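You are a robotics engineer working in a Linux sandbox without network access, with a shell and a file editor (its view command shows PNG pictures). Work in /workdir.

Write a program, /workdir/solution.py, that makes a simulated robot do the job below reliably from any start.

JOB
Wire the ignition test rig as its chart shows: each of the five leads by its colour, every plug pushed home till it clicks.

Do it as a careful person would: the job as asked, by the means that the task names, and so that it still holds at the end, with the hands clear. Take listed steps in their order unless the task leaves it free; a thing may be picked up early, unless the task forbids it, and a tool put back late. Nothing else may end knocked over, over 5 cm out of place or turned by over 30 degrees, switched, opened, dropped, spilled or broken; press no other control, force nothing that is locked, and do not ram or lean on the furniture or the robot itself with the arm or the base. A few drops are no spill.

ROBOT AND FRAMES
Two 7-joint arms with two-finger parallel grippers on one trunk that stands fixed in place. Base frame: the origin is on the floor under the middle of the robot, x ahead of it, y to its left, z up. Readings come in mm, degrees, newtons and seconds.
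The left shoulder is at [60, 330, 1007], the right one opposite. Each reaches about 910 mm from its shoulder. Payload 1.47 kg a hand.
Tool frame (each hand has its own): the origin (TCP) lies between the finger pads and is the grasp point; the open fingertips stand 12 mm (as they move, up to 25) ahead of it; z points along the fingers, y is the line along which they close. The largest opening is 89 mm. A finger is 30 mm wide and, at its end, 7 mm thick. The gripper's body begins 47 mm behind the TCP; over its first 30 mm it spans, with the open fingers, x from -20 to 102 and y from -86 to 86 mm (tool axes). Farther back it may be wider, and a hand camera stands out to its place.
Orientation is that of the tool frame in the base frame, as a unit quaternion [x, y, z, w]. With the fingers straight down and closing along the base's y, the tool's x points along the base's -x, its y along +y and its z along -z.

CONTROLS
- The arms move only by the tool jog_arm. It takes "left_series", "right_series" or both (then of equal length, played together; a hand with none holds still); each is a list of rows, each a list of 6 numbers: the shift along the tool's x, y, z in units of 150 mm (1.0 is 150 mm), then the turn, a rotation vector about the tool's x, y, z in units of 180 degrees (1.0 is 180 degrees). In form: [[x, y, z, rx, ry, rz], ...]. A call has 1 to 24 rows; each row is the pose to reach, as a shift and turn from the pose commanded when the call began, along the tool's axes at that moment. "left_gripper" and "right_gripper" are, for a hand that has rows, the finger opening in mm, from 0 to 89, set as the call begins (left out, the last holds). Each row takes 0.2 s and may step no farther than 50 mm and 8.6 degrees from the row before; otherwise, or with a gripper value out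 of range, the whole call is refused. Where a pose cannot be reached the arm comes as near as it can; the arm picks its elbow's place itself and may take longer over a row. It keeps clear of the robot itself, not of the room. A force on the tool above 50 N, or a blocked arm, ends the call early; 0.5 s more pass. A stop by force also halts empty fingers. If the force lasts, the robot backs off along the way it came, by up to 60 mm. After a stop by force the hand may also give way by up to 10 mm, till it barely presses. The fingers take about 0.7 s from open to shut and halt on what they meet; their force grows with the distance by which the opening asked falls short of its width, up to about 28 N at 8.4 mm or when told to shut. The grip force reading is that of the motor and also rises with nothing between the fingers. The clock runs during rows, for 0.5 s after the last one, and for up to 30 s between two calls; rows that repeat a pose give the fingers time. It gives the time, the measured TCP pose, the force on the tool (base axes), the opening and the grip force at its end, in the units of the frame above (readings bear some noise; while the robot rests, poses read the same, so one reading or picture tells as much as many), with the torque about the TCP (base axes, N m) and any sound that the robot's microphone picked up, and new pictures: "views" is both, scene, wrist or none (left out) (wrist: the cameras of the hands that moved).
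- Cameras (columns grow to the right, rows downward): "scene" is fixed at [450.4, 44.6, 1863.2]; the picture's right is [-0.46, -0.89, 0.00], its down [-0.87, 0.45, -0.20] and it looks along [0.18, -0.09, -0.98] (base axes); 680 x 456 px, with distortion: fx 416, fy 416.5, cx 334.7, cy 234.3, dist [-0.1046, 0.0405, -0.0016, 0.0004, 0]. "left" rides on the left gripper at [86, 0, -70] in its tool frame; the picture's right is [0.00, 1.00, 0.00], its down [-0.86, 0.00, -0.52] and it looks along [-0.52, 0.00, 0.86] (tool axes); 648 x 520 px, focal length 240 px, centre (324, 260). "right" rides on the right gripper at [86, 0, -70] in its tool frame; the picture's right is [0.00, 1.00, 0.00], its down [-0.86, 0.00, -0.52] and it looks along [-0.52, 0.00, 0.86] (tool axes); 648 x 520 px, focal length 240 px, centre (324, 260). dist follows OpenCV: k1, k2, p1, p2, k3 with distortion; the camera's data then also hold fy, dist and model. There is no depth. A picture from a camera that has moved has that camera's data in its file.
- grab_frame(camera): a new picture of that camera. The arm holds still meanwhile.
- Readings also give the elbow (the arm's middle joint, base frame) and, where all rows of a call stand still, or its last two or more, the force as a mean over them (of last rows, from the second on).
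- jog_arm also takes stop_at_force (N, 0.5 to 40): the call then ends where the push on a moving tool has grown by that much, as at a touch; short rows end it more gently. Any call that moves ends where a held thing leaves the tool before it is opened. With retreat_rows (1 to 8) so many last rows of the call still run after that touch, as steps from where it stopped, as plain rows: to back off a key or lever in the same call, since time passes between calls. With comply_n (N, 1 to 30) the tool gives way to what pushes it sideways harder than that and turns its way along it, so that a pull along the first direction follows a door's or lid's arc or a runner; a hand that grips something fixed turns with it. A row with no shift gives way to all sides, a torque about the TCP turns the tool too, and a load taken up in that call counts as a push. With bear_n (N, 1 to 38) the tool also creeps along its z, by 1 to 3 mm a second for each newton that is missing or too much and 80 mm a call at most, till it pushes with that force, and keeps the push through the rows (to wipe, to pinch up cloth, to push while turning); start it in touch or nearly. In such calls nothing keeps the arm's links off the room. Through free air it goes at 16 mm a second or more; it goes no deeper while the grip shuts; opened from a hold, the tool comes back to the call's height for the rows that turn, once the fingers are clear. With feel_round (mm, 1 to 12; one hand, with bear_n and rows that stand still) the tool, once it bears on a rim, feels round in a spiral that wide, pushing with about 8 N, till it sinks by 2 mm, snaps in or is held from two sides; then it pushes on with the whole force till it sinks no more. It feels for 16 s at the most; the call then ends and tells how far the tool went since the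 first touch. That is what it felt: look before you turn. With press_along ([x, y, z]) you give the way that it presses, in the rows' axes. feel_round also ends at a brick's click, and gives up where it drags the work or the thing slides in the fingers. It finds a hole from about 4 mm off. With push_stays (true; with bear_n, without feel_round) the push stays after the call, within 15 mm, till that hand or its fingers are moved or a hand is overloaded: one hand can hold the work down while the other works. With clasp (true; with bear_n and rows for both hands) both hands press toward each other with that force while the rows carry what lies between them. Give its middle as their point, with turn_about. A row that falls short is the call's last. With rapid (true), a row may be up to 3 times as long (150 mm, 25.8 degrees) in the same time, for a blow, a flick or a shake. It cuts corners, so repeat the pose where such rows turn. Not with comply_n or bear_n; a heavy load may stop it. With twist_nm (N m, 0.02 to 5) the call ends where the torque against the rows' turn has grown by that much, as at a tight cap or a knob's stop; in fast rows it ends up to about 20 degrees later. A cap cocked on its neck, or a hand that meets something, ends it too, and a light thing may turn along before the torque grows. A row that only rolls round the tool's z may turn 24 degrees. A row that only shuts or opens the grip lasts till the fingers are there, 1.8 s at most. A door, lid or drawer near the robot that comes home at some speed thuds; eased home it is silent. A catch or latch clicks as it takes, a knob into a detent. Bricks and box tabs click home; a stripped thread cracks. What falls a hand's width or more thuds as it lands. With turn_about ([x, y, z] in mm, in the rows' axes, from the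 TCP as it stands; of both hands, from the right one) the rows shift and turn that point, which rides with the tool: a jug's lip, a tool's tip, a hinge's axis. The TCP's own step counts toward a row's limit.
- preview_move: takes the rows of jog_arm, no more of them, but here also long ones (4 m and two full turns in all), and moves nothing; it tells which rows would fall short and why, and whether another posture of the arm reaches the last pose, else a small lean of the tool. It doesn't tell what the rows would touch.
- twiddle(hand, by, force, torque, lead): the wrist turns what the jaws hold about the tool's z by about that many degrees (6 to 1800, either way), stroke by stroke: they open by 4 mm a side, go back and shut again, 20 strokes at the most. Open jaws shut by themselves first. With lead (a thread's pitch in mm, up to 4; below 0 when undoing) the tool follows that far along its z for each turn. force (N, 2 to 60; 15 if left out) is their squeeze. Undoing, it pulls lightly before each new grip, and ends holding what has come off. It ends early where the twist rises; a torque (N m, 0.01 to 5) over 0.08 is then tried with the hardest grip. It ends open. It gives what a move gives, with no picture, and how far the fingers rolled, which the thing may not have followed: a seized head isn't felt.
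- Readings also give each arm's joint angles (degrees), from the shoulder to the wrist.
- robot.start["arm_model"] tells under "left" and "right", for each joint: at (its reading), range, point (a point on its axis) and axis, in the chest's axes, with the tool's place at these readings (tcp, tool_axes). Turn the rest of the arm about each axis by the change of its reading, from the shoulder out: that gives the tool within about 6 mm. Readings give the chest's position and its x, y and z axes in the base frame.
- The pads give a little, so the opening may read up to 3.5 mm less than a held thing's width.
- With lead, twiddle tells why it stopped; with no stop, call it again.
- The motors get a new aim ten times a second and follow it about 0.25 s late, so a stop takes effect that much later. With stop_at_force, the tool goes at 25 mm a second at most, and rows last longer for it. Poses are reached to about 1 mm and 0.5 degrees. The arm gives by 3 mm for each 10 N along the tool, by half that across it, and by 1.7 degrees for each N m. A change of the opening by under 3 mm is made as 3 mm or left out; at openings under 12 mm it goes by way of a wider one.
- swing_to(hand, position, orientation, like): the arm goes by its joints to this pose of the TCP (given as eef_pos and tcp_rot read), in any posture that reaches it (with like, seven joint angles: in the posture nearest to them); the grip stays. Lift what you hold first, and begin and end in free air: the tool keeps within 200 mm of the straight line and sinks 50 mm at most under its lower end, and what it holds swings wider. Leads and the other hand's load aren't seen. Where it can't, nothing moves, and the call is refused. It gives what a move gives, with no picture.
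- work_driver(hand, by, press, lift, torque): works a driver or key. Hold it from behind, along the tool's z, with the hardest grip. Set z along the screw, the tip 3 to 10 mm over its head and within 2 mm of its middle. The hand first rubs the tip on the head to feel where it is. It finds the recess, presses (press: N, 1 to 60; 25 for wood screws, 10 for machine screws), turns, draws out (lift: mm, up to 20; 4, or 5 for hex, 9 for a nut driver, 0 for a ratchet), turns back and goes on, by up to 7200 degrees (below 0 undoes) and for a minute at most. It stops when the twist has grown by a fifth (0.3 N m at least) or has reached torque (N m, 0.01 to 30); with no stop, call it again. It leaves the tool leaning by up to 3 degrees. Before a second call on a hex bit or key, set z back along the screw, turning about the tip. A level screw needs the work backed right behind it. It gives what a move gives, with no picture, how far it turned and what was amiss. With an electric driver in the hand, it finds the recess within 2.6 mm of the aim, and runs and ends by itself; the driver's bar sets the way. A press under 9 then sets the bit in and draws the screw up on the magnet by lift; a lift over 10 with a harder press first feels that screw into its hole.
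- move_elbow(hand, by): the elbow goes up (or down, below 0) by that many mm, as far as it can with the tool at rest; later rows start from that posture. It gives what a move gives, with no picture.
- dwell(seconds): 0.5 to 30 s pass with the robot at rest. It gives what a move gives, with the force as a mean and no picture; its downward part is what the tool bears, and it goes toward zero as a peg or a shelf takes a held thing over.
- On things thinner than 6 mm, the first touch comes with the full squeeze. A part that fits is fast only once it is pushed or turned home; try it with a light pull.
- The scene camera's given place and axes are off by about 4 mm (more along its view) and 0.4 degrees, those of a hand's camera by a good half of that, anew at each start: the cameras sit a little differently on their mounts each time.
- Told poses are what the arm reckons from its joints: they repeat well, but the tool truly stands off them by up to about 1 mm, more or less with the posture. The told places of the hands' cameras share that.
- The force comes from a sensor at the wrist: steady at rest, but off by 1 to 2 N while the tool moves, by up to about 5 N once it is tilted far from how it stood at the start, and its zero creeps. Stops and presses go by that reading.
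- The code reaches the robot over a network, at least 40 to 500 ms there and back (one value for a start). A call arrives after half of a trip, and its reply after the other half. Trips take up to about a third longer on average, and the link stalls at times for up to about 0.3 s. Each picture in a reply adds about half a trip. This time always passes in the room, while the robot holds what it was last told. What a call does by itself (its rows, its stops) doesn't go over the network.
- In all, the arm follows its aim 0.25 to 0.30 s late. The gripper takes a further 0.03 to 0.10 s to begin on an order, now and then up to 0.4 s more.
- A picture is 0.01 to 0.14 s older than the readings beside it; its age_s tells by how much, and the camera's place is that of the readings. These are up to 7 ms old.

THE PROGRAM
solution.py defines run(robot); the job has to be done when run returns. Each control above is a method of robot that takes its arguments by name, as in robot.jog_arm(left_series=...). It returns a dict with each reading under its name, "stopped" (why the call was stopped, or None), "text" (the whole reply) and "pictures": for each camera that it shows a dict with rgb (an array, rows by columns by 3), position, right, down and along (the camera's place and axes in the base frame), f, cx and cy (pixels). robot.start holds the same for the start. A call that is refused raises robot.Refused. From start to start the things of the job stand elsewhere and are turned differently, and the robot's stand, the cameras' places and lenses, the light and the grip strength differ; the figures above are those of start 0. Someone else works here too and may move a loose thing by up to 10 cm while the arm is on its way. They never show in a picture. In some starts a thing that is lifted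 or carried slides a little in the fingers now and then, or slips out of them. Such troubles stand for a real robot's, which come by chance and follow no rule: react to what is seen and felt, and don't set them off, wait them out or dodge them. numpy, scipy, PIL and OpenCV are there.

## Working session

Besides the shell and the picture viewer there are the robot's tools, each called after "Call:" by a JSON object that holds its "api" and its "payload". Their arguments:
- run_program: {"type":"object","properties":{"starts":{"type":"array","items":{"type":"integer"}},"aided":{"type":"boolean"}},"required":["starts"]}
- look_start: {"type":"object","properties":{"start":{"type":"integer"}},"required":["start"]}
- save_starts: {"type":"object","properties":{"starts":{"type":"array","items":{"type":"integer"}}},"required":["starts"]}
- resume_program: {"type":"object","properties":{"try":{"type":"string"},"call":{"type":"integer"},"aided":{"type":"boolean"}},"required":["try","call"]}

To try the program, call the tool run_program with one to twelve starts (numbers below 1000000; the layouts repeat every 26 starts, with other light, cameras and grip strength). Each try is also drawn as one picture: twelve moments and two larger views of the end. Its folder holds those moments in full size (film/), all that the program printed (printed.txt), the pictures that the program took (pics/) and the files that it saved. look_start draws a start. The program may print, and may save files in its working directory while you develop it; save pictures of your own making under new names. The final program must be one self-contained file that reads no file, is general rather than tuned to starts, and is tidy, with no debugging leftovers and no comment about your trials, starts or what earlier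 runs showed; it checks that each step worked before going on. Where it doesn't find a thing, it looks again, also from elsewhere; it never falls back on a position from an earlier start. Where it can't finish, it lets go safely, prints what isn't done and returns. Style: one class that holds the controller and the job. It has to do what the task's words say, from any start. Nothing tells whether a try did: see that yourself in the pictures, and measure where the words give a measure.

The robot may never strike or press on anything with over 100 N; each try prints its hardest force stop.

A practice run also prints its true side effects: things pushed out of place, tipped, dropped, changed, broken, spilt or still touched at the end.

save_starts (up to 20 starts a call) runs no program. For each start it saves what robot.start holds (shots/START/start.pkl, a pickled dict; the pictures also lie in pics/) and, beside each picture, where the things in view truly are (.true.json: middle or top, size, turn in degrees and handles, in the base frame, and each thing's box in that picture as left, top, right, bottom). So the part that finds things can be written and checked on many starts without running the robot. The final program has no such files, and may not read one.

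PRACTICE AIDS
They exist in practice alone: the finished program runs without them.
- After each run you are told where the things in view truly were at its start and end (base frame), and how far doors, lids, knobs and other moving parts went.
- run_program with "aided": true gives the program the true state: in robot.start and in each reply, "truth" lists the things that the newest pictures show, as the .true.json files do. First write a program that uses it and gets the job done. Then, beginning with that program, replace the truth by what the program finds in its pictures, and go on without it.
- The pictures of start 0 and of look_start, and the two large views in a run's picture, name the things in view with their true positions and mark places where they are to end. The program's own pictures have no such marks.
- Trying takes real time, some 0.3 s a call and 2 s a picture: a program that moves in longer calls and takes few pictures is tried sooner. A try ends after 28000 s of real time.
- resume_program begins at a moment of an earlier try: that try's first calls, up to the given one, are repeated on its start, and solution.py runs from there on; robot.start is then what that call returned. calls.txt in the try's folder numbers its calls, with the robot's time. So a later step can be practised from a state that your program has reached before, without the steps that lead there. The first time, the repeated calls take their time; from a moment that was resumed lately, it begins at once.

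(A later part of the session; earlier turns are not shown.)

```bash
cd /workdir && cat mk.sh && wc -l src/* && cat src/a_head.py && cat src/b_geom.py
```

```text
#!/bin/sh
cd /workdir
if [ "$1" = final ]; then cat src/a_head.py src/b_geom.py src/c_job.py > solution.py; else cat src/a_head.py src/b_geom.py src/c_job.py src/z_dev.py > solution.py; fi
python3 -c "import ast,sys;ast.parse(open('solution.py').read())" && python3 -m pyflakes solution.py 2>/dev/null | head; wc -l solution.py
   64 src/a_head.py
  409 src/b_geom.py
  593 src/c_job.py
   58 src/z_dev.py
 1124 total
"""Wire the ignition test rig as its chart shows.

Lengths are in mm, angles in degrees, forces in newtons. Once the rig is found, all places are
in its frame: x is 0 at the socket face and grows into the rig, y is 0 at the middle of the
socket row and grows to the left, z is 0 on the bench. A pose is (x, y, z, yaw, pitch, roll).
"""
from collections import Counter
from itertools import combinations, product
from types import SimpleNamespace

import cv2
import numpy as np
from scipy import ndimage, optimize
from scipy.spatial.transform import Rotation

# The robot.
SIDES = {"left": 1, "right": -1}
SHOULDER = np.array([60.0, 330.0, 1007.0])
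ARM_SPAN, WRIST_BACK, WRIST_OFFSET = 648.8, 247.0, 76.0
WRIST_MIDDLE, WRIST_SWING = 148.0, 170.0
ELBOW_OUT = [-60.0, 55.0, 100.0, 115.0, -55.0, 90.0, -130.0]
FINGER_TIP = 25.2
FINGER_HALF_WIDTH, FINGER_THICKNESS = 15.0, 7.5
# A finger and its links, from the tip upward: (how far out from the pad, tool z).
FINGER_OUTLINE = [(7.5, 25.2), (10.5, 13), (14.5, 13), (15.5, -10), (17.5, -20), (39.5, -35),
                  (48.5, -45), (53.5, -47)]
HAND_BODY = np.array([[-20, -50, -50], [102, 50, -50]], float)
# A hand's camera in the tool: its place, and its picture's right, down and line of sight.
CAMERA_PLACE = np.array([86.0, 0.0, -70.5])
CAMERA_AXES = np.array([[0, 1, 0], [-0.856, 0, -0.517], [-0.517, 0, 0.856]])

# The rig: its sockets from left to right, and boxes (lowest and highest corner) round its parts.
SOCKET_Y = np.array([307.0, 215.0, 142.0, 102.0, 62.0, -16.0, -80.0, -171.0, -263.0, -307.0])
SOCKET_Z = 36.9
RIG_BOXES = np.array([[[-9, -347, 0], [150, 359, 4]],
                      [[0, -331, 0], [55, 344, 68]],
                      [[50, -347, 0], [320, 359, 135]]], float)
# The bench top in front of the rig and beside it (lowest and highest x and y).
BENCH = np.array([[-268.0, -470.0], [120.0, 480.0]])

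# A plug, along its axis from the middle of the barrel toward the pin.
PLUG_RADIUS = 6.5
BARREL_END, PIN_TIP, SLEEVE_END = 15.0, 29.0, -25.0
LEAD_LENGTH = 450.0
PUSH = 23.0
# The barrel's upper front edge and the sleeve's end as a camera sees them: (along, above).
PLUG_MARKS = np.array([[14.5, 6.1], [-26.4, 0.0]])

# Places to grip a plug at: (how far along it, cost). From the first two it can be pushed home.
GRIPS = [(-6.0, 0.0), (-13.0, 1.5), (4.0, 6.0), (13.0, 6.0), (21.0, 6.5), (-21.0, 6.5)]
USUAL_HOLD, REAR_HOLD = (np.array([along, 0.0, FINGER_TIP - PLUG_RADIUS]) for along, _ in GRIPS[:2])
# Ways to stand over a lying plug: (lean about its axis, finger opening, cost).
STANCES = [(0, 24, 0.0), (0, 19, 0.7), (5, 19, 1.5), (-5, 19, 1.5), (10, 19, 3.0), (-10, 19, 3.0),
           (14, 18, 7.0), (-14, 18, 7.0)]
CARRY_X, CARRY_Z = -115.0, 76.0
# Poses of the left hand from which the bench is searched; the right hand mirrors them.
STATIONS = [(-150, 190, 240, 5, 0, 0), (-190, 260, 200, 5, 0, 0), (-110, 130, 200, 5, 0, 0)]

# The leads' hues against the bench, as log(red / green) and log(yellow / blue).
HUES = {"red": (1.05, 0.42), "yellow": (0.02, 0.8), "green": (-0.72, 0.02), "blue": (-0.5, -1.0)}
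COLOURS = [*HUES, "black"]
# How much red, green and blue the chart's inks take from its paper.
INKS = {"red": (0.1, 0.8, 0.8), "yellow": (0.0, 0.1, 0.75), "green": (0.75, 0.3, 0.7),
        "blue": (0.75, 0.55, 0.05), "black": (0.8, 0.8, 0.8)}


def turned(yaw, pitch=0.0, roll=0.0):
    """Tool axes: fingers down and camera toward the robot at zero; roll is about the yaw line."""
    turn = Rotation.from_euler("ZXY", [yaw, roll, -pitch], degrees=True)
    return turn.as_matrix() @ np.diag([-1.0, 1.0, -1.0])


def heading(yaw, pitch=0.0):
    yaw, pitch = np.radians(yaw), np.radians(pitch)
    return np.array([np.cos(yaw) * np.cos(pitch), np.sin(yaw) * np.cos(pitch), np.sin(pitch)])


def corners(box):
    return np.array(list(product(*np.transpose(box))), float)


def wrap(angle):
    return (angle + 180.0) % 360.0 - 180.0


def distance(first, second):
    """How far two places lie apart, seen from above."""
    return float(np.hypot(first[0] - second[0], first[1] - second[1]))


def mirrored(pose):
    """That pose for the left hand and its mirror image for the right one."""
    return {hand: [np.multiply(pose, (1, side, 1, side, 1, side))] for hand, side in SIDES.items()}


def holding(held, middle, yaw, roll=0.0, pitch=0.0):
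    """The pose that puts a plug's middle, which lies at `held` in the tool, at that place."""
    return np.array([*(middle - turned(yaw, pitch, roll) @ held), yaw, pitch, roll])


def advanced(pose, by):
    """The pose moved along its fingers."""
    return pose + np.pad(turned(*pose[3:])[:, 2] * by, (0, 3))


def placed(points, pose):
    """Where points of the tool are at that pose."""
    return pose[:3] + points @ turned(*pose[3:]).T


def in_steps(pose, path, step):
    """The poses along a path, no farther apart than the robot takes them."""
    poses = []
    for goal in map(np.array, path):
        change = goal - pose
        turn = np.abs(change[3:]) @ (1.0, 1.5, 1.5)
        count = max(int(np.ceil(max(np.linalg.norm(change[:3]) / step, turn / 8.3) - 1e-6)), 1)
        poses += [pose + change * k / count for k in range(1, count + 1)]
        pose = goal
    return poses


def as_row(start, pose):
    back = turned(*start[3:]).T
    turn = Rotation.from_matrix(back @ turned(*pose[3:])).as_rotvec() / np.pi
    return [*(back @ (pose[:3] - start[:3]) / 150.0).tolist(), *turn.tolist()]


def finger_points(opening, side):
    """Points on one finger's outer edges, in the tool's frame."""
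    out, z = np.vstack([np.linspace(a, b, 4) for a, b in zip(FINGER_OUTLINE, FINGER_OUTLINE[1:])]).T
    out, z = np.append(0.0, out), np.append(FINGER_TIP, z)
    return np.vstack([np.column_stack([np.full_like(z, x), side * (opening / 2 + out), z])
                      for x in (-FINGER_HALF_WIDTH, 0.0, FINGER_HALF_WIDTH)])


def hand_points(opening):
    return np.vstack([finger_points(opening, 1), finger_points(opening, -1), corners(HAND_BODY)])


def seat(socket):
    """The middle of a plug that is home in that socket."""
    return np.array([-BARREL_END, SOCKET_Y[socket], SOCKET_Z])


def seated_box(socket):
    """The box round a plug that sits in that socket."""
    y, reach = SOCKET_Y[socket], PLUG_RADIUS + 0.5
    return np.array([[SLEEVE_END - BARREL_END - 5, y - reach, SOCKET_Z - reach],
                     [0, y + reach, SOCKET_Z + reach]])


def bench_spots():
    """Places at which a plug may be laid down."""
    return np.array([[x, y, PLUG_RADIUS] for x in np.arange(BENCH[0, 0] + 45, -85, 15.0)
                     for y in np.arange(BENCH[0, 1] + 60, BENCH[1, 1] - 60, 15.0)])


def room(points, boxes):
    """The least distance from any of the points to any of the boxes."""
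    outside = np.maximum(boxes[:, None, 0] - points, points - boxes[:, None, 1])
    return float(np.linalg.norm(np.maximum(outside, 0), axis=-1).min())


def dragged(plug, length, path):
    """How a plug comes to lie when the other end of its lead is led along that path."""
    middle, yaw = plug.middle.copy(), plug.yaw
    for pose in in_steps(path[0], path, 20.0):
        reach = np.sqrt(max(length ** 2 - pose[2] ** 2, 0.0))
        away = middle[:2] - pose[:2]
        if np.hypot(*away) > reach:
            middle[:2] = pose[:2] + away * reach / np.hypot(*away)
            if distance(middle, plug.middle) > 25:
                yaw = np.degrees(np.arctan2(away[1], away[0]))
    return SimpleNamespace(middle=middle, yaw=yaw)


def ramp(value, low, high):
    return np.clip((value - low) / (high - low), 0.0, 1.0)


def project(view, points):
    local = (points - view.position) @ view.axes.T
    return local[..., :2] / np.maximum(local[..., 2:], 1e-3) * view.f + view.centre


def rays(view, pixels):
    flat = (pixels - view.centre) / view.f
    return np.concatenate([flat, np.ones_like(flat[..., :1])], axis=-1) @ view.axes


def on_level(view, pixels, height):
    """The points at that height which these pixels show."""
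    ray = rays(view, np.asarray(pixels, float))
    return view.position + ray * (height - view.position[2]) / ray[..., 2:]


def sample(view, image, points):
    """The image's values at a grid of points."""
    pixels = project(view, points).astype(np.float32)
    return cv2.remap(image, pixels[..., 0], pixels[..., 1], cv2.INTER_LINEAR)


def grid(first, second):
    return np.meshgrid(first, second, indexing="ij")


def find_dots(rgb):
    """Pixel places of the small dark spots that stand alone on a lighter ground."""
    grey = rgb.astype(np.float32).mean(axis=2)
    strength = np.zeros_like(grey)
    for sigma in (1.0, 1.5, 2.2, 3.2):
        smooth = cv2.GaussianBlur(np.log(grey + 8), (0, 0), sigma)
        xx, yy = cv2.Sobel(smooth, -1, 2, 0, ksize=1), cv2.Sobel(smooth, -1, 0, 2, ksize=1)
        xy = cv2.Sobel(smooth, -1, 1, 1, ksize=3) / 4
        strength = np.maximum(strength, ((xx + yy) / 2 - np.hypot((xx - yy) / 2, xy)) * sigma ** 2)
    peaks = (strength == ndimage.maximum_filter(strength, 7)) & (strength > 0.03)
    dots = []
    for row, column in np.argwhere(peaks[7:-7, 7:-7]):
        patch = grey[row:row + 15, column:column + 15]
        ground = np.median(patch)
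        depth = np.maximum(0.7 * ground + 0.3 * patch[6:9, 6:9].min() - patch, 0)
        labels = ndimage.label(depth > 0)[0]
        spot = labels == labels[7, 7]
        if labels[7, 7] and ground > 45 and spot.sum() == spot[1:-1, 1:-1].sum():
            down, across = ndimage.center_of_mass(depth * spot)
            dots.append((column + across, row + down))
    return np.array(dots).reshape(-1, 2)


def match_socket_row(view, dots):
    """The level row of sockets that explains most dots: (count, x, y, z, yaw)."""
    if len(dots) < 2:
        return (0,)
    empty = np.ones(view.rgb.shape[:2], np.uint8)
    empty[dots[:, 1].round().astype(int), dots[:, 0].round().astype(int)] = 0
    near = ramp(cv2.distanceTransform(empty, cv2.DIST_L2, 5), 3.5, 1.0).astype(np.float32)
    ray = rays(view, dots)
    ray = ray[ray[:, 2] < -0.1]
    ray = ray[np.argsort(ray[:, 1] / ray[:, 2])] if len(ray) else ray
    ray = ray / -ray[:, 2:]
    first, second = np.triu_indices(len(ray), 1)
    span = ray[first] - ray[second]
    keep = np.abs(span[:, 0]) < span[:, 1]
    first, span = first[keep], span[keep]
    length = np.linalg.norm(span, axis=1, keepdims=True)
    best = (0,)
    for left, right in combinations(SOCKET_Y, 2):
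        drop = (left - right) / length
        keep = (drop[:, 0] > 40) & (np.linalg.norm(ray[first] * drop, axis=1) < 1000)
        if left - right < 150 or not keep.any():
            continue
        along = (span / length)[keep]
        middle = view.position + (ray[first] * drop)[keep] - left * along
        counts = sample(view, near, middle[:, None] + SOCKET_Y[:, None] * along[:, None]).sum(axis=1)
        k = counts.argmax()
        best = max(best, (counts[k], *middle[k], np.degrees(np.arctan2(-along[k, 0], along[k, 1]))))
    return best


def remounted(view, mount):
    """The view with its camera shifted and turned a little, in its own axes."""
    axes = Rotation.from_rotvec(np.radians(mount[3:])).as_matrix() @ view.axes
    return SimpleNamespace(**{**vars(view), "position": view.position + mount[:3] @ view.axes, "axes": axes})


def read_terminals(rgb):
    """The colours of the chart's ten terminals, which it draws spaced like the sockets."""
    picture = cv2.blur(rgb, (1, 3)).astype(np.float32) + 6
    ink = 1 - picture / cv2.morphologyEx(picture, cv2.MORPH_CLOSE, np.ones((1, 11)))
    stroke = cv2.dilate(ink.max(axis=2), np.ones((1, 3)))
    rows = []
    for scale in np.arange(0.2, 0.7, 0.004):
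        offsets = np.round((SOCKET_Y - SOCKET_Y[-1]) * scale).astype(int)
        room = stroke.shape[1] - offsets[0]
        weakest = np.min([stroke[:, offset:offset + room] for offset in offsets], axis=0)
        rows += [(weakest[row, column], row, column + offsets)
                 for row, column in enumerate(weakest.argmax(axis=1)) if weakest[row, column] > 0.2]
    inks = np.array([INKS[colour] for colour in COLOURS])
    inks /= np.linalg.norm(inks, axis=1, keepdims=True)
    readings = Counter()
    for _, row, columns in rows:
        tones = [ink[row, max(column - 2, 0):column + 3].sum(axis=0) for column in columns]
        colours = tuple(COLOURS[k] for k in np.argmax(tones @ inks.T, axis=1))
        if all(colours.count(colour) == 2 for colour in COLOURS):
            readings[colours] += 1
    return readings


def top_view(view, area, cell, height=3.0):
    """The picture as seen straight down from the same place, to scale at that height."""
    x, y = grid(np.arange(*area[:, 0], cell), np.arange(*area[:, 1], cell))
    points = np.dstack([x, y, np.full_like(x, height)])
    return SimpleNamespace(
        position=view.position, axes=np.array([[0.0, 1, 0], [1, 0, 0], [0, 0, -1]]),
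        f=(view.position[2] - height) / cell, cell=cell, points=points,
        centre=(view.position[:2] - points[0, 0, :2])[::-1] / cell,
        rgb=sample(view, view.rgb, points),
        seen=sample(view, np.ones(view.rgb.shape[:2], np.float32), points) > 0.999)


def hide(top, points):
    """Mark what lies behind the convex body with these corners as not seen."""
    outline = cv2.convexHull(np.clip(project(top, points), -2e4, 2e4).round().astype(np.int32))
    top.seen &= cv2.fillConvexPoly(np.zeros(top.seen.shape, np.uint8), outline, 1) == 0


def separate_colours(top):
    """Add to a top view how much each pixel shows of each lead's colour, from 0 to 1."""
    red, green, blue = np.log(top.rgb.astype(np.float32) + 6).transpose(2, 0, 1)
    redness, yellowness = red - green, (red + green) / 2 - blue
    if top.seen.any():
        redness -= np.median(redness[top.seen])
        yellowness -= np.median(yellowness[top.seen])
    nearest = ndimage.distance_transform_edt(~top.seen, return_distances=False, return_indices=True)
    ground = cv2.medianBlur(top.rgb[..., 0][tuple(nearest)], int(22 / top.cell) * 2 + 1)
    dark = np.log(ground.astype(np.float32) + 6) - red
    strength = np.hypot(redness, yellowness)
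    maps = {"black": ramp(dark - 2 * yellowness, 0.65, 1.15) * ramp(strength, 0.65, 0.5)}
    for colour, (a, b) in HUES.items():
        share = (redness * a + yellowness * b - 1.2 * np.abs(redness * b - yellowness * a)) / (a * a + b * b)
        maps[colour] = ramp(share - 0.6 * dark * (colour == "yellow"), 0.22, 0.62)
    top.maps = {colour: (part * top.seen).astype(np.float32) for colour, part in maps.items()}


def plug_plane(view, middle, axis, along, across):
    """Points in the plane through a plug's axis that faces the camera, and how far a disc of
    unit radius on that axis reaches along it in that plane."""
    sight = (middle - view.position) / np.linalg.norm(middle - view.position)
    sideways = np.cross(axis, sight)
    sine = max(np.linalg.norm(sideways), 0.3)
    points = middle + along[..., None] * axis + across[..., None] * sideways / sine
    return points, abs(axis @ sight) / sine


def plug_match(top, colour, middle, axis):
    """How well the colour fills a plug's outline and leaves its surround bare (1 at best)."""
    along, across = grid(np.arange(-27, 26.5, 1.0), np.arange(-10.5, 11, 1.0))
    points, slant = plug_plane(top, middle, axis, along, across)
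    end = BARREL_END + slant * np.sqrt(np.maximum(PLUG_RADIUS ** 2 - across ** 2, 0))
    barrel = ramp(np.abs(across), PLUG_RADIUS + 0.5, PLUG_RADIUS - 0.5) * ramp(end - np.abs(along), -0.5, 0.5)
    sleeve = ramp(np.abs(across), 3.7, 2.7) * (along < 0)
    inside = np.maximum(barrel, sleeve)
    return float((sample(top, top.maps[colour], points) * (2 * inside - 1)).sum() / inside.sum())


def climb(score, start, steps, rounds):
    """Raise a score by trying each value up and down, with ever shorter steps."""
    best, steps = np.array(start, float), np.diag(np.array(steps, float))
    top = score(best)
    for _ in range(rounds):
        for _ in range(6):
            before = top
            for step in (*steps, *-steps):
                value = score(best + step)
                if value > top:
                    best, top = best + step, value
            if top == before:
                break
        steps = steps / 2
    return best, top


def fit_lying_plug(top, colour, x, y):
    """The plug of that colour which lies on the bench about there."""
    def score(place):
        return plug_match(top, colour, np.array([*place[:2], PLUG_RADIUS]), heading(place[2]))

    yaw = max(range(0, 180, 20), key=lambda angle: score((x, y, angle)))
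    fits = [climb(score, (x, y, angle), (2.4, 2.4, 8), 2) for angle in (yaw, yaw - 180)]
    place, quality = climb(score, max(fits, key=lambda fit: fit[1])[0], (0.6, 0.6, 2), 2)
    return SimpleNamespace(colour=colour, middle=np.array([*place[:2], PLUG_RADIUS]), yaw=place[2],
                           quality=quality, doubt=abs(fits[0][1] - fits[1][1]) < 0.03, top=top)


def find_lying_plugs(top, colour):
    """All likely plugs of one colour in a top view."""
    bulk = cv2.GaussianBlur(top.maps[colour], (0, 0), 5 / top.cell)
    peaks = np.argwhere((bulk == ndimage.maximum_filter(bulk, int(20 / top.cell))) & (bulk > 0.45))
    peaks = sorted(map(tuple, peaks), key=lambda peak: -bulk[peak])[:4]
    plugs = [fit_lying_plug(top, colour, *on_level(top, peak[::-1], PLUG_RADIUS)[:2]) for peak in peaks]
    return [plug for plug in plugs if plug.quality > 0.4]


def clutter(top, colour, middle, yaw, along, across):
    """How much of a patch beside a plug's axis is covered by leads of other colours, in square mm."""
    along, across = grid(np.arange(*along, 1.0), np.arange(*across, 1.0))
    points = middle + along[..., None] * heading(yaw) + across[..., None] * heading(yaw + 90)
    others = [sample(top, part, points) for name, part in top.maps.items() if name != colour]
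    return float(ramp(np.max(others, axis=0), 0.2, 0.7).sum())


def crowding(top, colour, spots):
    """How thickly leads of other colours lie round each of those spots."""
    others = np.max([part for name, part in top.maps.items() if name != colour], axis=0)
    return sample(top, cv2.GaussianBlur(ramp(others, 0.2, 0.7), (0, 0), 22 / top.cell), spots[None])[0]


def clutter_beside(plug, grip):
    """How much lead lies where the fingers come down on either side of a plug."""
    along = (grip - FINGER_HALF_WIDTH - 1, grip + FINGER_HALF_WIDTH + 2)
    return [clutter(plug.top, None, plug.middle, plug.yaw, along, across) for across in ((9.5, 20), (-19.5, -9))]


def looks_home(top, colour, socket):
    """Whether a top view shows a plug of that colour right up against the socket."""
    gaps = np.arange(-4.0, 15.0)
    fits = [plug_match(top, colour, seat(socket) - (gap, 0, 0), heading(0)) for gap in gaps]
    return max(fits) > 0.5 and gaps[np.argmax(fits)] < 3


def plug_axes(tilt):
    """A held plug's axis and the direction above it, in the tool, when its pin is tilted up so far."""
    return np.array([heading(180, -tilt), heading(180, -tilt - 90)])


def sight_held_plug(view, colour, held):
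    """The pixels of a held plug's marks. The view is in the tool's frame, the plug about at `held`."""
    step, middle = 0.2, 30
    along, across = grid(np.arange(-48, 44, step), np.arange(-middle, middle + 1) * step)
    points = np.dstack([held[0] - along, across, np.full_like(along, held[2])])
    patch, along = sample(view, view.rgb.astype(np.float32), points), along[:, 0]
    ground = np.median(patch[along < -30], axis=(0, 1)) + 1
    body = np.median(patch[np.abs(along) < 14, middle - 10:middle + 11], axis=(0, 1)) + 1
    weights = (colour != "black") * body / np.linalg.norm(body) - ground / np.linalg.norm(ground)
    weights /= np.linalg.norm(weights) + 1e-6

    # The front edge is an arc on either side of the pin.
    columns = np.r_[middle - 20:middle - 9, middle + 10:middle + 21]
    rows = np.flatnonzero((along > 8) & (along < 36))
    arc = rows[:, None] - np.round(0.019 * (columns - middle) ** 2).astype(int)
    edges = sum(patch[arc - k, columns] - patch[arc + k, columns] for k in (2, 4, 6)).mean(axis=1)
    near = np.abs(rows - rows[(edges @ weights).argmax()]) * step < 2.5
    front = rows[(np.linalg.norm(edges, axis=1) * near).argmax()]

    # The sleeve ends where the outline narrows to the lead's width.
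    rises = np.pad(np.gradient(patch @ weights, axis=1), ((0, 0), (20, 20)))
    centres = np.arange(-12, 13) + middle + 20
    widths = np.array([(rises[:, centres - half] - rises[:, centres + half]).max(axis=1) for half in range(20)])
    widths /= np.linalg.norm(np.maximum(widths[6:], 0), axis=0) + 1e-3
    ahead = np.arange(-22, 31)
    halves = np.round(np.interp(ahead * step, (-1.2, 0.6, 6.0), (1.7, 2.45, 3.2)) / step).astype(int)
    rows = np.flatnonzero((along > max(along[front] - 56, -43)) & (along < along[front] - 36))
    rear = rows[widths[halves, rows[:, None] + ahead].mean(axis=1).argmax()]
    return project(view, points[[front, rear], middle])


def held_tilt(view, marks, held):
    """How far a held plug's pin is tilted up: that changes how far apart its marks are seen."""
    def length(pixels):
        return np.ptp(on_level(view, pixels, held[2])[:, 0])

    tilts = np.arange(-25.0, 21.0)
    lengths = [length(project(view, held + PLUG_MARKS @ plug_axes(tilt))) for tilt in tilts]
    return float(np.interp(length(marks), lengths, tilts))


def held_middle(view, marks, held, tilt, touch):
    """Where a held plug's middle is in the tool.

    Its front edge lies on a line of sight. How far along that line follows from the pose `touch`,
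    at which the pin met the rig's face, or else from the bench on which the barrel lay.
    """
    axes = plug_axes(tilt)
    edge = PLUG_MARKS[0] @ axes

    def middle(depth):
        return (on_level(view, marks[0], depth + edge[2]) - edge) * (1, 0, 1)

    if touch is None:
        return middle(held[2] - BARREL_END * abs(axes[0, 2]))
    depths = held[2] + np.array([-8.0, 6.0])
    return middle(np.interp(0, [placed(middle(depth) + PIN_TIP * axes[0], touch)[0] for depth in depths], depths))
```

```bash
cd /workdir && cat src/c_job.py | head -420
```

```text
class RigWirer:
    """Finds the rig, reads its chart and plugs in the leads, one plug at a time."""

    def __init__(self, robot):
        self.robot = robot
        self.readings = dict(robot.start)
        self.heard = Counter()
        self.rig_yaw = 0.0
        self.origin = {hand: np.zeros(3) for hand in SIDES}
        self.mount = {hand: np.zeros(6) for hand in SIDES}
        self.wrist_yaw = {hand: 0.0 for hand in SIDES}
        self.chart = ()
        self.seated = set()
        self.lengths = {}
        self.tops = []
        self.setbacks = []
        self.troubles = Counter()

    # Moving and looking.

    def rig_axes(self):
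        return Rotation.from_euler("z", self.rig_yaw, degrees=True).as_matrix()

    def pose(self, hand):
        place = (self.readings[f"{hand}_eef_pos"] - self.origin[hand]) @ self.rig_axes()
        axes = self.rig_axes().T @ Rotation.from_quat(self.readings[f"{hand}_tcp_rot"]).as_matrix()
        yaw, roll, dip = Rotation.from_matrix(axes @ turned(0).T).as_euler("ZXY", degrees=True)
        return np.array([*place, self.wrist_yaw[hand] + wrap(yaw - self.wrist_yaw[hand]), -dip, roll])

    def note(self, reply):
        self.readings.update(reply)
        self.heard.update(sound for line in reply["text"].splitlines() if "heard" in line
                          for sound in ("snap", "pop") if sound in line)

    def move(self, paths, grip=None, step=45.0, **options):
        """Lead hands along their paths, and tell whether they got to the end."""
        while True:
            paths = {hand: in_steps(self.pose(hand), path, step) for hand, path in paths.items()}
            count = min(max(map(len, paths.values())), 21)
            goals, call = {}, dict(options)
            for hand, poses in paths.items():
                rows = (poses[:count] + [poses[:count][-1]] * 24)[:count + 2]
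                call[f"{hand}_series"] = [as_row(self.pose(hand), pose) for pose in rows]
                if grip is not None:
                    call[f"{hand}_gripper"] = float(grip)
                goals[hand] = rows[-1]
            reply = self.robot.jog_arm(**call)
            self.note(reply)
            self.wrist_yaw.update({hand: goal[3] for hand, goal in goals.items()})
            if reply["stopped"] or any(np.abs(self.pose(hand) - goal).max() > 5 for hand, goal in goals.items()):
                return False
            paths = {hand: poses[count:] for hand, poses in paths.items() if poses[count:]}
            if not paths:
                return True

    def shift(self, hand, by, **options):
        return self.move({hand: [self.pose(hand) + np.pad(by, (0, 3))]}, **options)

    def set_grip(self, hand, opening):
        self.move({hand: [self.pose(hand)]}, grip=opening)

    def tool_view(self, hand):
        """A new picture of that hand's camera, placed in the tool's frame."""
        self.note(self.robot.grab_frame(camera=hand))
        picture = self.readings["pictures"][hand]
        view = SimpleNamespace(hand=hand, rgb=np.ascontiguousarray(picture["rgb"], np.uint8), f=picture["f"],
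                               centre=np.array([picture["cx"], picture["cy"]]) - 0.5,
                               position=CAMERA_PLACE, axes=CAMERA_AXES)
        return remounted(view, self.mount[hand])

    def view(self, hand):
        """A new picture of that hand's camera, placed in the rig's frame."""
        view = self.tool_view(hand)
        pose = self.pose(hand)
        view.position, view.axes = placed(view.position, pose), view.axes @ turned(*pose[3:]).T
        return view

    def look_from(self, pose, grip=None):
        """Both hands' views, from that pose and its mirror image."""
        self.move(mirrored(pose), grip=grip)
        return [self.view(hand) for hand in SIDES]

    def from_shoulder(self, hand, place):
        return self.origin[hand] + self.rig_axes() @ place - SHOULDER * (1, SIDES[hand], 1)

    def spare_reach(self, hand, pose):
        """How much farther than that pose the arm could stretch."""
        axis = self.rig_axes() @ turned(*pose[3:])[:, 2]
        wrist = self.from_shoulder(hand, pose[:3]) - WRIST_BACK * axis
        along = wrist @ axis
        return ARM_SPAN - np.hypot(along, np.linalg.norm(wrist - along * axis) - WRIST_OFFSET)

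    def wrist_turn(self, hand, place, yaw):
        """The yaw nearest to that one which this wrist can take, counted the way round that it turns."""
        x, y, _ = self.from_shoulder(hand, place)
        middle = np.degrees(np.arctan2(y, x)) - self.rig_yaw + WRIST_MIDDLE * SIDES[hand]
        return middle + np.clip(wrap(yaw - middle), -WRIST_SWING, WRIST_SWING)

    def parked(self, hand):
        place = (np.array([400.0, 420.0 * SIDES[hand], 1000.0]) - self.origin[hand]) @ self.rig_axes()
        return np.array([*place, 10.0 * SIDES[hand], 0.0, 0.0])

    def approach(self, hand, path, grip):
        """Lead one hand along a path while the other makes room."""
        return self.move({other: path if other == hand else [self.parked(other)] for other in SIDES}, grip)

    def spread_elbows(self):
        """Bring both arms into the posture that leaves the wrists the most room to turn."""
        for hand, side in SIDES.items():
            for y in (260.0, 360.0):
                try:
                    self.note(self.robot.swing_to(hand=hand, position=[440.0, side * y, 1030.0],
                                                  orientation=[0.0, 1.0, 0.0, 0.0], like=ELBOW_OUT))
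                except self.robot.Refused:
                    continue
                self.wrist_yaw[hand] = 0.0
                break

    # Finding the rig and reading its chart.

    def find_rig(self):
        for pose in ((480, 170, 930, 0, 25, 0), (440, 250, 970, 0, 30, 0), (500, 130, 900, 0, 20, 0),
                     (400, 170, 930, 0, 30, 0)):
            count, *row = max(match_socket_row(view, find_dots(view.rgb)) for view in self.look_from(pose, 89))
            if count > 6:
                self.origin = {hand: np.array(row[:3]) - (0, 0, SOCKET_Z) for hand in SIDES}
                self.rig_yaw = row[3]
                return True
        return False

    def calibrate(self):
        """Fit the rig's place and the cameras' seats to close views of the sockets."""
        views = []
        for pose in ((-150, 170, 190, 0, 20, 0), (-75, 215, 100, 8, 22, 0), (-120, 150, 115, 40, 0, 0),
                     (-100, 230, 105, 85, 0, 0), (-130, 190, 130, 5, 0, 0)):
            views += self.look_from(pose)
        dots = [np.vstack([find_dots(view.rgb), (-99, -99)]) for view in views]
        spread = np.array([20, 20, 20, 2] + 2 * [0.6, 0.6, 0.6, 1.5, 1.5, 2, 0.25, 0.25, 0.25])

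        def of_hand(fit, hand):
            return fit[4:13] if hand == "left" else fit[13:]

        def expected(fit, view):
            own = of_hand(fit, view.hand)
            sockets = fit[:3] + own[:3] + (0, 0, SOCKET_Z) + SOCKET_Y[:, None] * heading(fit[3] + 90)
            return project(remounted(view, own[3:]), sockets)

        def misfit(fit, pairs):
            errors = [(expected(fit, view)[sockets] - pixels).ravel() / 0.3 for view, sockets, pixels in pairs]
            return np.concatenate([*errors, fit / spread])

        fit = np.zeros(len(spread))
        for tolerance in (9, 5, 2.5, 1.5):
            pairs = []
            for view, found in zip(views, dots):
                apart = np.linalg.norm(expected(fit, view)[:, None] - found, axis=2)
                sockets = np.flatnonzero(apart.min(axis=1) < tolerance)
                pairs.append((view, sockets, found[apart[sockets].argmin(axis=1)]))
            fit = optimize.least_squares(misfit, fit, loss="soft_l1", args=(pairs,)).x
        self.fit = (fit, [len(p[1]) for p in pairs], np.sqrt(np.mean(misfit(fit, pairs)[:-22] ** 2)) * 0.3)
        if any(sum(len(sockets) for view, sockets, _ in pairs if view.hand == hand) < 10 for hand in SIDES):
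            return False
        for hand in SIDES:
            self.origin[hand] = self.origin[hand] + self.rig_axes() @ (fit[:3] + of_hand(fit, hand)[:3])
            self.mount[hand] = of_hand(fit, hand)[3:]
        self.rig_yaw += fit[3]
        return True

    def read_chart(self):
        votes = Counter()
        for pose in ((-80, 130, 360, 0, 55, 0), (-120, 160, 340, 0, 60, 0), (-60, 130, 330, 0, 62, 0)):
            for view in self.look_from(pose):
                votes += read_terminals(view.rgb)
            for colours, count in votes.most_common(1):
                if count >= 6 and count > 0.7 * sum(votes.values()):
                    self.chart = colours
                    return True
        return False

    # Finding the loose plugs.

    def obstacles(self, *sockets):
        return np.array([*RIG_BOXES, *map(seated_box, self.seated.union(sockets))])

    def map_area(self, hand, area, cell, boxes):
        """What that hand's camera shows of an area, apart from what its fingers and those boxes hide."""
        top = top_view(self.view(hand), area, cell)
        for box in boxes:
            hide(top, corners(box))
        for side in SIDES.values():
            finger = finger_points(self.readings[f"{hand}_opening"], side)
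            hide(top, placed(finger[finger[:, 2] > -21], self.pose(hand)))
        separate_colours(top)
        return top

    def sockets(self, colour, seated=False):
        return [socket for socket, name in enumerate(self.chart)
                if name == colour and (socket in self.seated) == seated]

    def setbacks_at(self, plug):
        return [setback for setback in self.setbacks
                if setback.colour == plug.colour and distance(setback.middle, plug.middle) < 25]

    def survey(self, pose):
        """The loose plugs that the two cameras see from that pose."""
        self.move(mirrored(pose), grip=24)
        self.tops = [self.map_area(hand, np.clip(BENCH, (-np.inf, low), (np.inf, high)), 1.25, self.obstacles())
                     for hand, low, high in (("left", -90, np.inf), ("right", -np.inf, 90))]
        plugs = []
        for colour in COLOURS:
            found = []
            for plug in sorted((plug for top in self.tops for plug in find_lying_plugs(top, colour)),
                               key=lambda plug: 0.06 * len(self.setbacks_at(plug)) - plug.quality):
                if all(distance(plug.middle, other.middle) > 14 for other in found):
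                    found.append(plug)
            found = found[:len(self.sockets(colour))]
            for plug in found:
                plug.partner = next((other for other in found if other is not plug), None)
            if len(found) == 2 and found[1].quality > 0.55:
                self.lengths[colour] = max(self.lengths.get(colour, 0), distance(found[0].middle, found[1].middle))
            plugs += found
        return plugs

    # Choosing the next step.

    def grasp(self, hand, plug, grip, boxes, spare):
        """The best stance for that hand to take a lying plug at that place along it, or None."""
        yaw = self.wrist_turn(hand, plug.middle, plug.yaw)
        for lean, opening, cost in STANCES:
            lowest = (opening / 2 + FINGER_THICKNESS) * abs(np.sin(np.radians(lean)))
            held = np.array([grip, 0.0, FINGER_TIP - (PLUG_RADIUS - lowest) / np.cos(np.radians(lean))])
            pose = holding(held, plug.middle, yaw, lean)
            reach = self.spare_reach(hand, pose)
            if reach > 6 * spare and room(placed(hand_points(opening), pose), boxes) > spare:
                cost += (yaw / 130) ** 2 + 0.4 * abs(wrap(yaw - plug.yaw)) + 2 * ramp(reach, 35, 10)
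                return SimpleNamespace(hand=hand, pose=pose, held=held, opening=opening, cost=cost)
        return None

    def best_grasp(self, hand, plug, spare):
        """The grasp that best keeps clear of other leads and of what went wrong before, or None."""
        grasps = []
        for grip, cost in GRIPS:
            grasp = self.grasp(hand, plug, grip, self.obstacles(), spare)
            if grasp:
                grasp.clutter = clutter_beside(plug, grip)
                grasp.cost += cost + sum(1.5 * ramp(part, 10, 50) + part / 80 for part in grasp.clutter)
                grasp.cost += sum(1 + (setback.hand == hand) + 5 * (setback.grip == grip)
                                  for setback in self.setbacks_at(plug))
                grasps.append(grasp)
        return min(grasps, key=lambda grasp: grasp.cost, default=None)

    def hardship(self, plug, boxes, hands=tuple(SIDES)):
        """What it costs to take a plug with the best of those hands."""
        grasps = [self.grasp(hand, plug, USUAL_HOLD[0], boxes, 2.5) for hand in hands]
        return min([grasp.cost for grasp in grasps if grasp] + [25.0])

    def roll_for(self, hand, socket):
        """The least roll about the plug with which that hand reaches a socket, or None."""
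        rolls = (-SIDES[hand] * angle for angle in (0, 10, 20, 30))
        return next((roll for roll in rolls if self.spare_reach(hand, holding(USUAL_HOLD, seat(socket), 0, roll)) > 12),
                    None)

    def clear_spot(self, hand, colour, near):
        """A place on the bench near that one, free of other leads, where a plug is easy to take."""
        def cost(middle):
            top = self.tops[0 if middle[1] > 0 else 1]
            covered = clutter(top, colour, middle, 0, (-60, 35), (-26, 27))
            return distance(middle, near) + 1.5 * min(covered, 100) + 0.3 * covered

        spots = [spot for spot in bench_spots() if self.spare_reach(hand, holding(USUAL_HOLD, spot, 0)) > 20]
        return min(sorted(spots, key=lambda spot: distance(spot, near))[:250], key=cost)

    def hoist(self, hand, colour, socket):
        """A way for the hand to lift a lead off the bench and, going on to that socket, lay its
        other end on a clear spot; with that spot's cost."""
        length = self.lengths.get(colour, LEAD_LENGTH)
        last = next(other for other, name in enumerate(self.chart) if name == colour and other != socket)
        takers = [taker for taker in SIDES if self.roll_for(taker, last) is not None]
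        front = np.array([CARRY_X, SOCKET_Y[socket], PLUG_RADIUS])
        spots = bench_spots()
        crowds = np.max([crowding(top, colour, spots) for top in self.tops], axis=0)
        boxes = self.obstacles(socket)
        ways = [SimpleNamespace(path=[], cost=np.inf)]
        for spot, crowd in zip(spots, crowds):
            span = distance(spot, front)
            if not 140 < span < length - 160:
                continue
            way = (front - spot) / span
            plug = SimpleNamespace(middle=spot, yaw=np.degrees(np.arctan2(-way[1], -way[0])))
            path = [np.array([*(spot + way * along)[:2], length - along, 0, pitch, 0])
                    for along, pitch in ((-70, 60), (span - 25, 30))]
            if self.spare_reach(hand, path[0]) > 20:
                cost = 200 * crowd + self.hardship(plug, boxes, takers) + 3 * ramp(spot[0], -190, -230)
                ways.append(SimpleNamespace(path=path, cost=cost, plug=plug))
        return min(ways, key=lambda way: way.cost)

    def tow_path(self, hand, plug):
        """A way for the hand that draws the lead's other plug out from the rig."""
        far, height = plug.partner.middle, 160.0
        reach = np.sqrt(max(self.lengths.get(plug.colour, LEAD_LENGTH) - 20, 250) ** 2 - height ** 2)
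        sine = min(215 / reach, 0.9)
        way = np.array([-sine, np.sign(plug.middle[1] - far[1]) * np.sqrt(1 - sine ** 2)])
        places = [np.array([*(far[:2] + way * span), height])
                  for span in (reach - 15, reach + max(far[0] - CARRY_X, 30) / sine)]
        yaw = self.wrist_turn(hand, places[-1], np.degrees(np.arctan2(way[1], way[0])))
        return [np.array([*place, yaw, 0, 0]) for place in places]

    def plans(self, plugs):
        """Every way to bring a loose plug to its socket, or nearer to it, with its cost."""
        hardships = [self.hardship(plug, self.obstacles()) for plug in plugs]
        for plug in plugs:
            sockets = self.sockets(plug.colour)
            if plug.partner:
                socket = sockets[0 if plug.middle[1] > plug.partner.middle[1] else 1]
            else:
                socket = min(sockets, key=lambda socket: abs(SOCKET_Y[socket] - plug.middle[1]))
            after = self.obstacles(socket)
            nearest = max(other.middle[0] for other in (plug, plug.partner) if other)
            cost = sum(self.hardship(other, after) - before for other, before in zip(plugs, hardships)
                       if other.colour != plug.colour and other.middle[0] > -130)
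            cost -= 0.03 * nearest + 8 * ramp(nearest, -75, -25)
            cost += (len(sockets) == 2) * (8 if plug.partner else 14) + 20 * max(0.62 - plug.quality, 0)
            for hand in SIDES:
                grasp = self.best_grasp(hand, plug, 2.5)
                if grasp is None:
                    continue
                roll = self.roll_for(hand, socket)
                own = cost + grasp.cost + (5.0 if roll is None else abs(roll) / 20)
                for tow in [[]] + ([self.tow_path(hand, plug)] if plug.partner else []):
                    later = 0.0
                    if plug.partner:
                        front = np.array([CARRY_X, SOCKET_Y[socket], CARRY_Z, 0, 0, 0])
                        length = self.lengths.get(plug.colour, LEAD_LENGTH)
                        left = dragged(plug.partner, length, [grasp.pose, *tow, front, front + (80, 0, 0, 0, 0, 0)])
                        left.middle[0] += 8
                        later = self.hardship(left, after)
                    if all(self.spare_reach(hand, pose) > 12 for pose in tow):
                        yield SimpleNamespace(plug=plug, hand=hand, socket=socket, tow=tow,
                                              cost=own + later + 4.0 * bool(tow))

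    # Taking a plug from the bench.

    def hover(self, hand, plug):
        """Look at a plug from just above it; gives it as it lies now, with the way to take it."""
        for _ in range(3):
            grasp = self.best_grasp(hand, plug, 1.5)
            if grasp is None:
                break
            above = advanced(grasp.pose, -78)
            if not self.approach(hand, [advanced(above, -40), above], grasp.opening):
                break
            area = np.clip(plug.middle[:2] + np.array([[-75.0], [75.0]]), *BENCH)
            seen = fit_lying_plug(self.map_area(hand, area, 0.8, self.obstacles()), plug.colour, *plug.middle[:2])
            if seen.quality < 0.45:
                break
            if distance(seen.middle, plug.middle) < 8 and abs(wrap(seen.yaw - plug.yaw)) < 20:
                return seen, self.best_grasp(hand, seen, 1.5)
            plug = seen
        return plug, None

    def has_room(self, opening, *poses):
        return all(room(placed(hand_points(opening), pose), self.obstacles()) > 1 for pose in poses)

    def comb(self, grasp):
        """Sweep leads that lie across a plug off its front end with the open fingers."""
        level = advanced(grasp.pose, -5.5)
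        along = np.pad(heading(level[3]), (0, 3))
        behind, ahead = (level + (place - grasp.held[0]) * along for place in (-48, 26))
        if self.has_room(grasp.opening, behind, ahead):
            self.move({grasp.hand: [advanced(behind, -30)]}, grasp.opening)
            self.move({grasp.hand: [behind, ahead, level]}, step=5, stop_at_force=4)
            self.move({grasp.hand: [advanced(self.pose(grasp.hand), -70)]})

    def close_on(self, grasp):
        """Come down over a plug and grip it; gives where its middle is in the tool, or None."""
        hand = grasp.hand
        crowded = max(grasp.clutter) > 12 and grasp.pose[5] == 0
        depths = (-7, -6, -5, -4) if crowded else np.arange(-4, 3.1, 1.0)
        if self.move({hand: [advanced(grasp.pose, -60), advanced(grasp.pose, -20)]}, grasp.opening):
            touched = not self.move({hand: [advanced(grasp.pose, depth) for depth in depths]}, step=4,
                                    stop_at_force=2.5)
            gap = self.pose(hand)[2] - grasp.pose[2]
            if gap < 5.5:
                self.move({hand: [advanced(self.pose(hand), -0.4 * touched)]})
                self.set_grip(hand, 0)
                if abs(self.readings[f"{hand}_opening"] - 2 * PLUG_RADIUS) < 1.2:
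                    return grasp.held + (0, 0, 0.4 * touched + (0 if touched and gap < 2 else gap))
        self.let_go(hand, grasp.opening)
        return None

    def pick_up(self, hand, plug):
        """Take a lying plug; gives where its middle is in the tool, or None."""
        plug, grasp = self.hover(hand, plug)
        if grasp and (min(grasp.clutter) > 12 or len(self.setbacks_at(plug)) == 2):
            self.comb(grasp)
            plug, grasp = self.hover(hand, plug)
        held = self.close_on(grasp) if grasp else None
        if held is None:
            self.setbacks.append(SimpleNamespace(colour=plug.colour, middle=plug.middle, hand=hand,
                                                 grip=grasp and grasp.held[0]))
        return held

    def lift_path(self, hand):
        """A way up that first draws the pin out from under any lead across it."""
        start = advanced(self.pose(hand), -3)
        back = advanced(start, -6) - np.pad(22 * heading(start[3]), (0, 3))
        low = back if self.has_room(2 * PLUG_RADIUS + 4, back) else start
        return [start, low, advanced(low, low[2] - CARRY_Z - USUAL_HOLD[2])]

    # Bringing a plug home.

    def let_go(self, hand, opening=22):
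        """Open, rise clear, and open wide so that any lead that clings to a finger drops."""
        self.set_grip(hand, opening)
        pose = self.pose(hand)
        pose[0] -= 3 * (pose[0] > -30 and abs(pose[3]) < 10)
        self.move({hand: [pose, advanced(pose, min(pose[2] - 115, 0))]}, step=25)
        self.set_grip(hand, 89)
```

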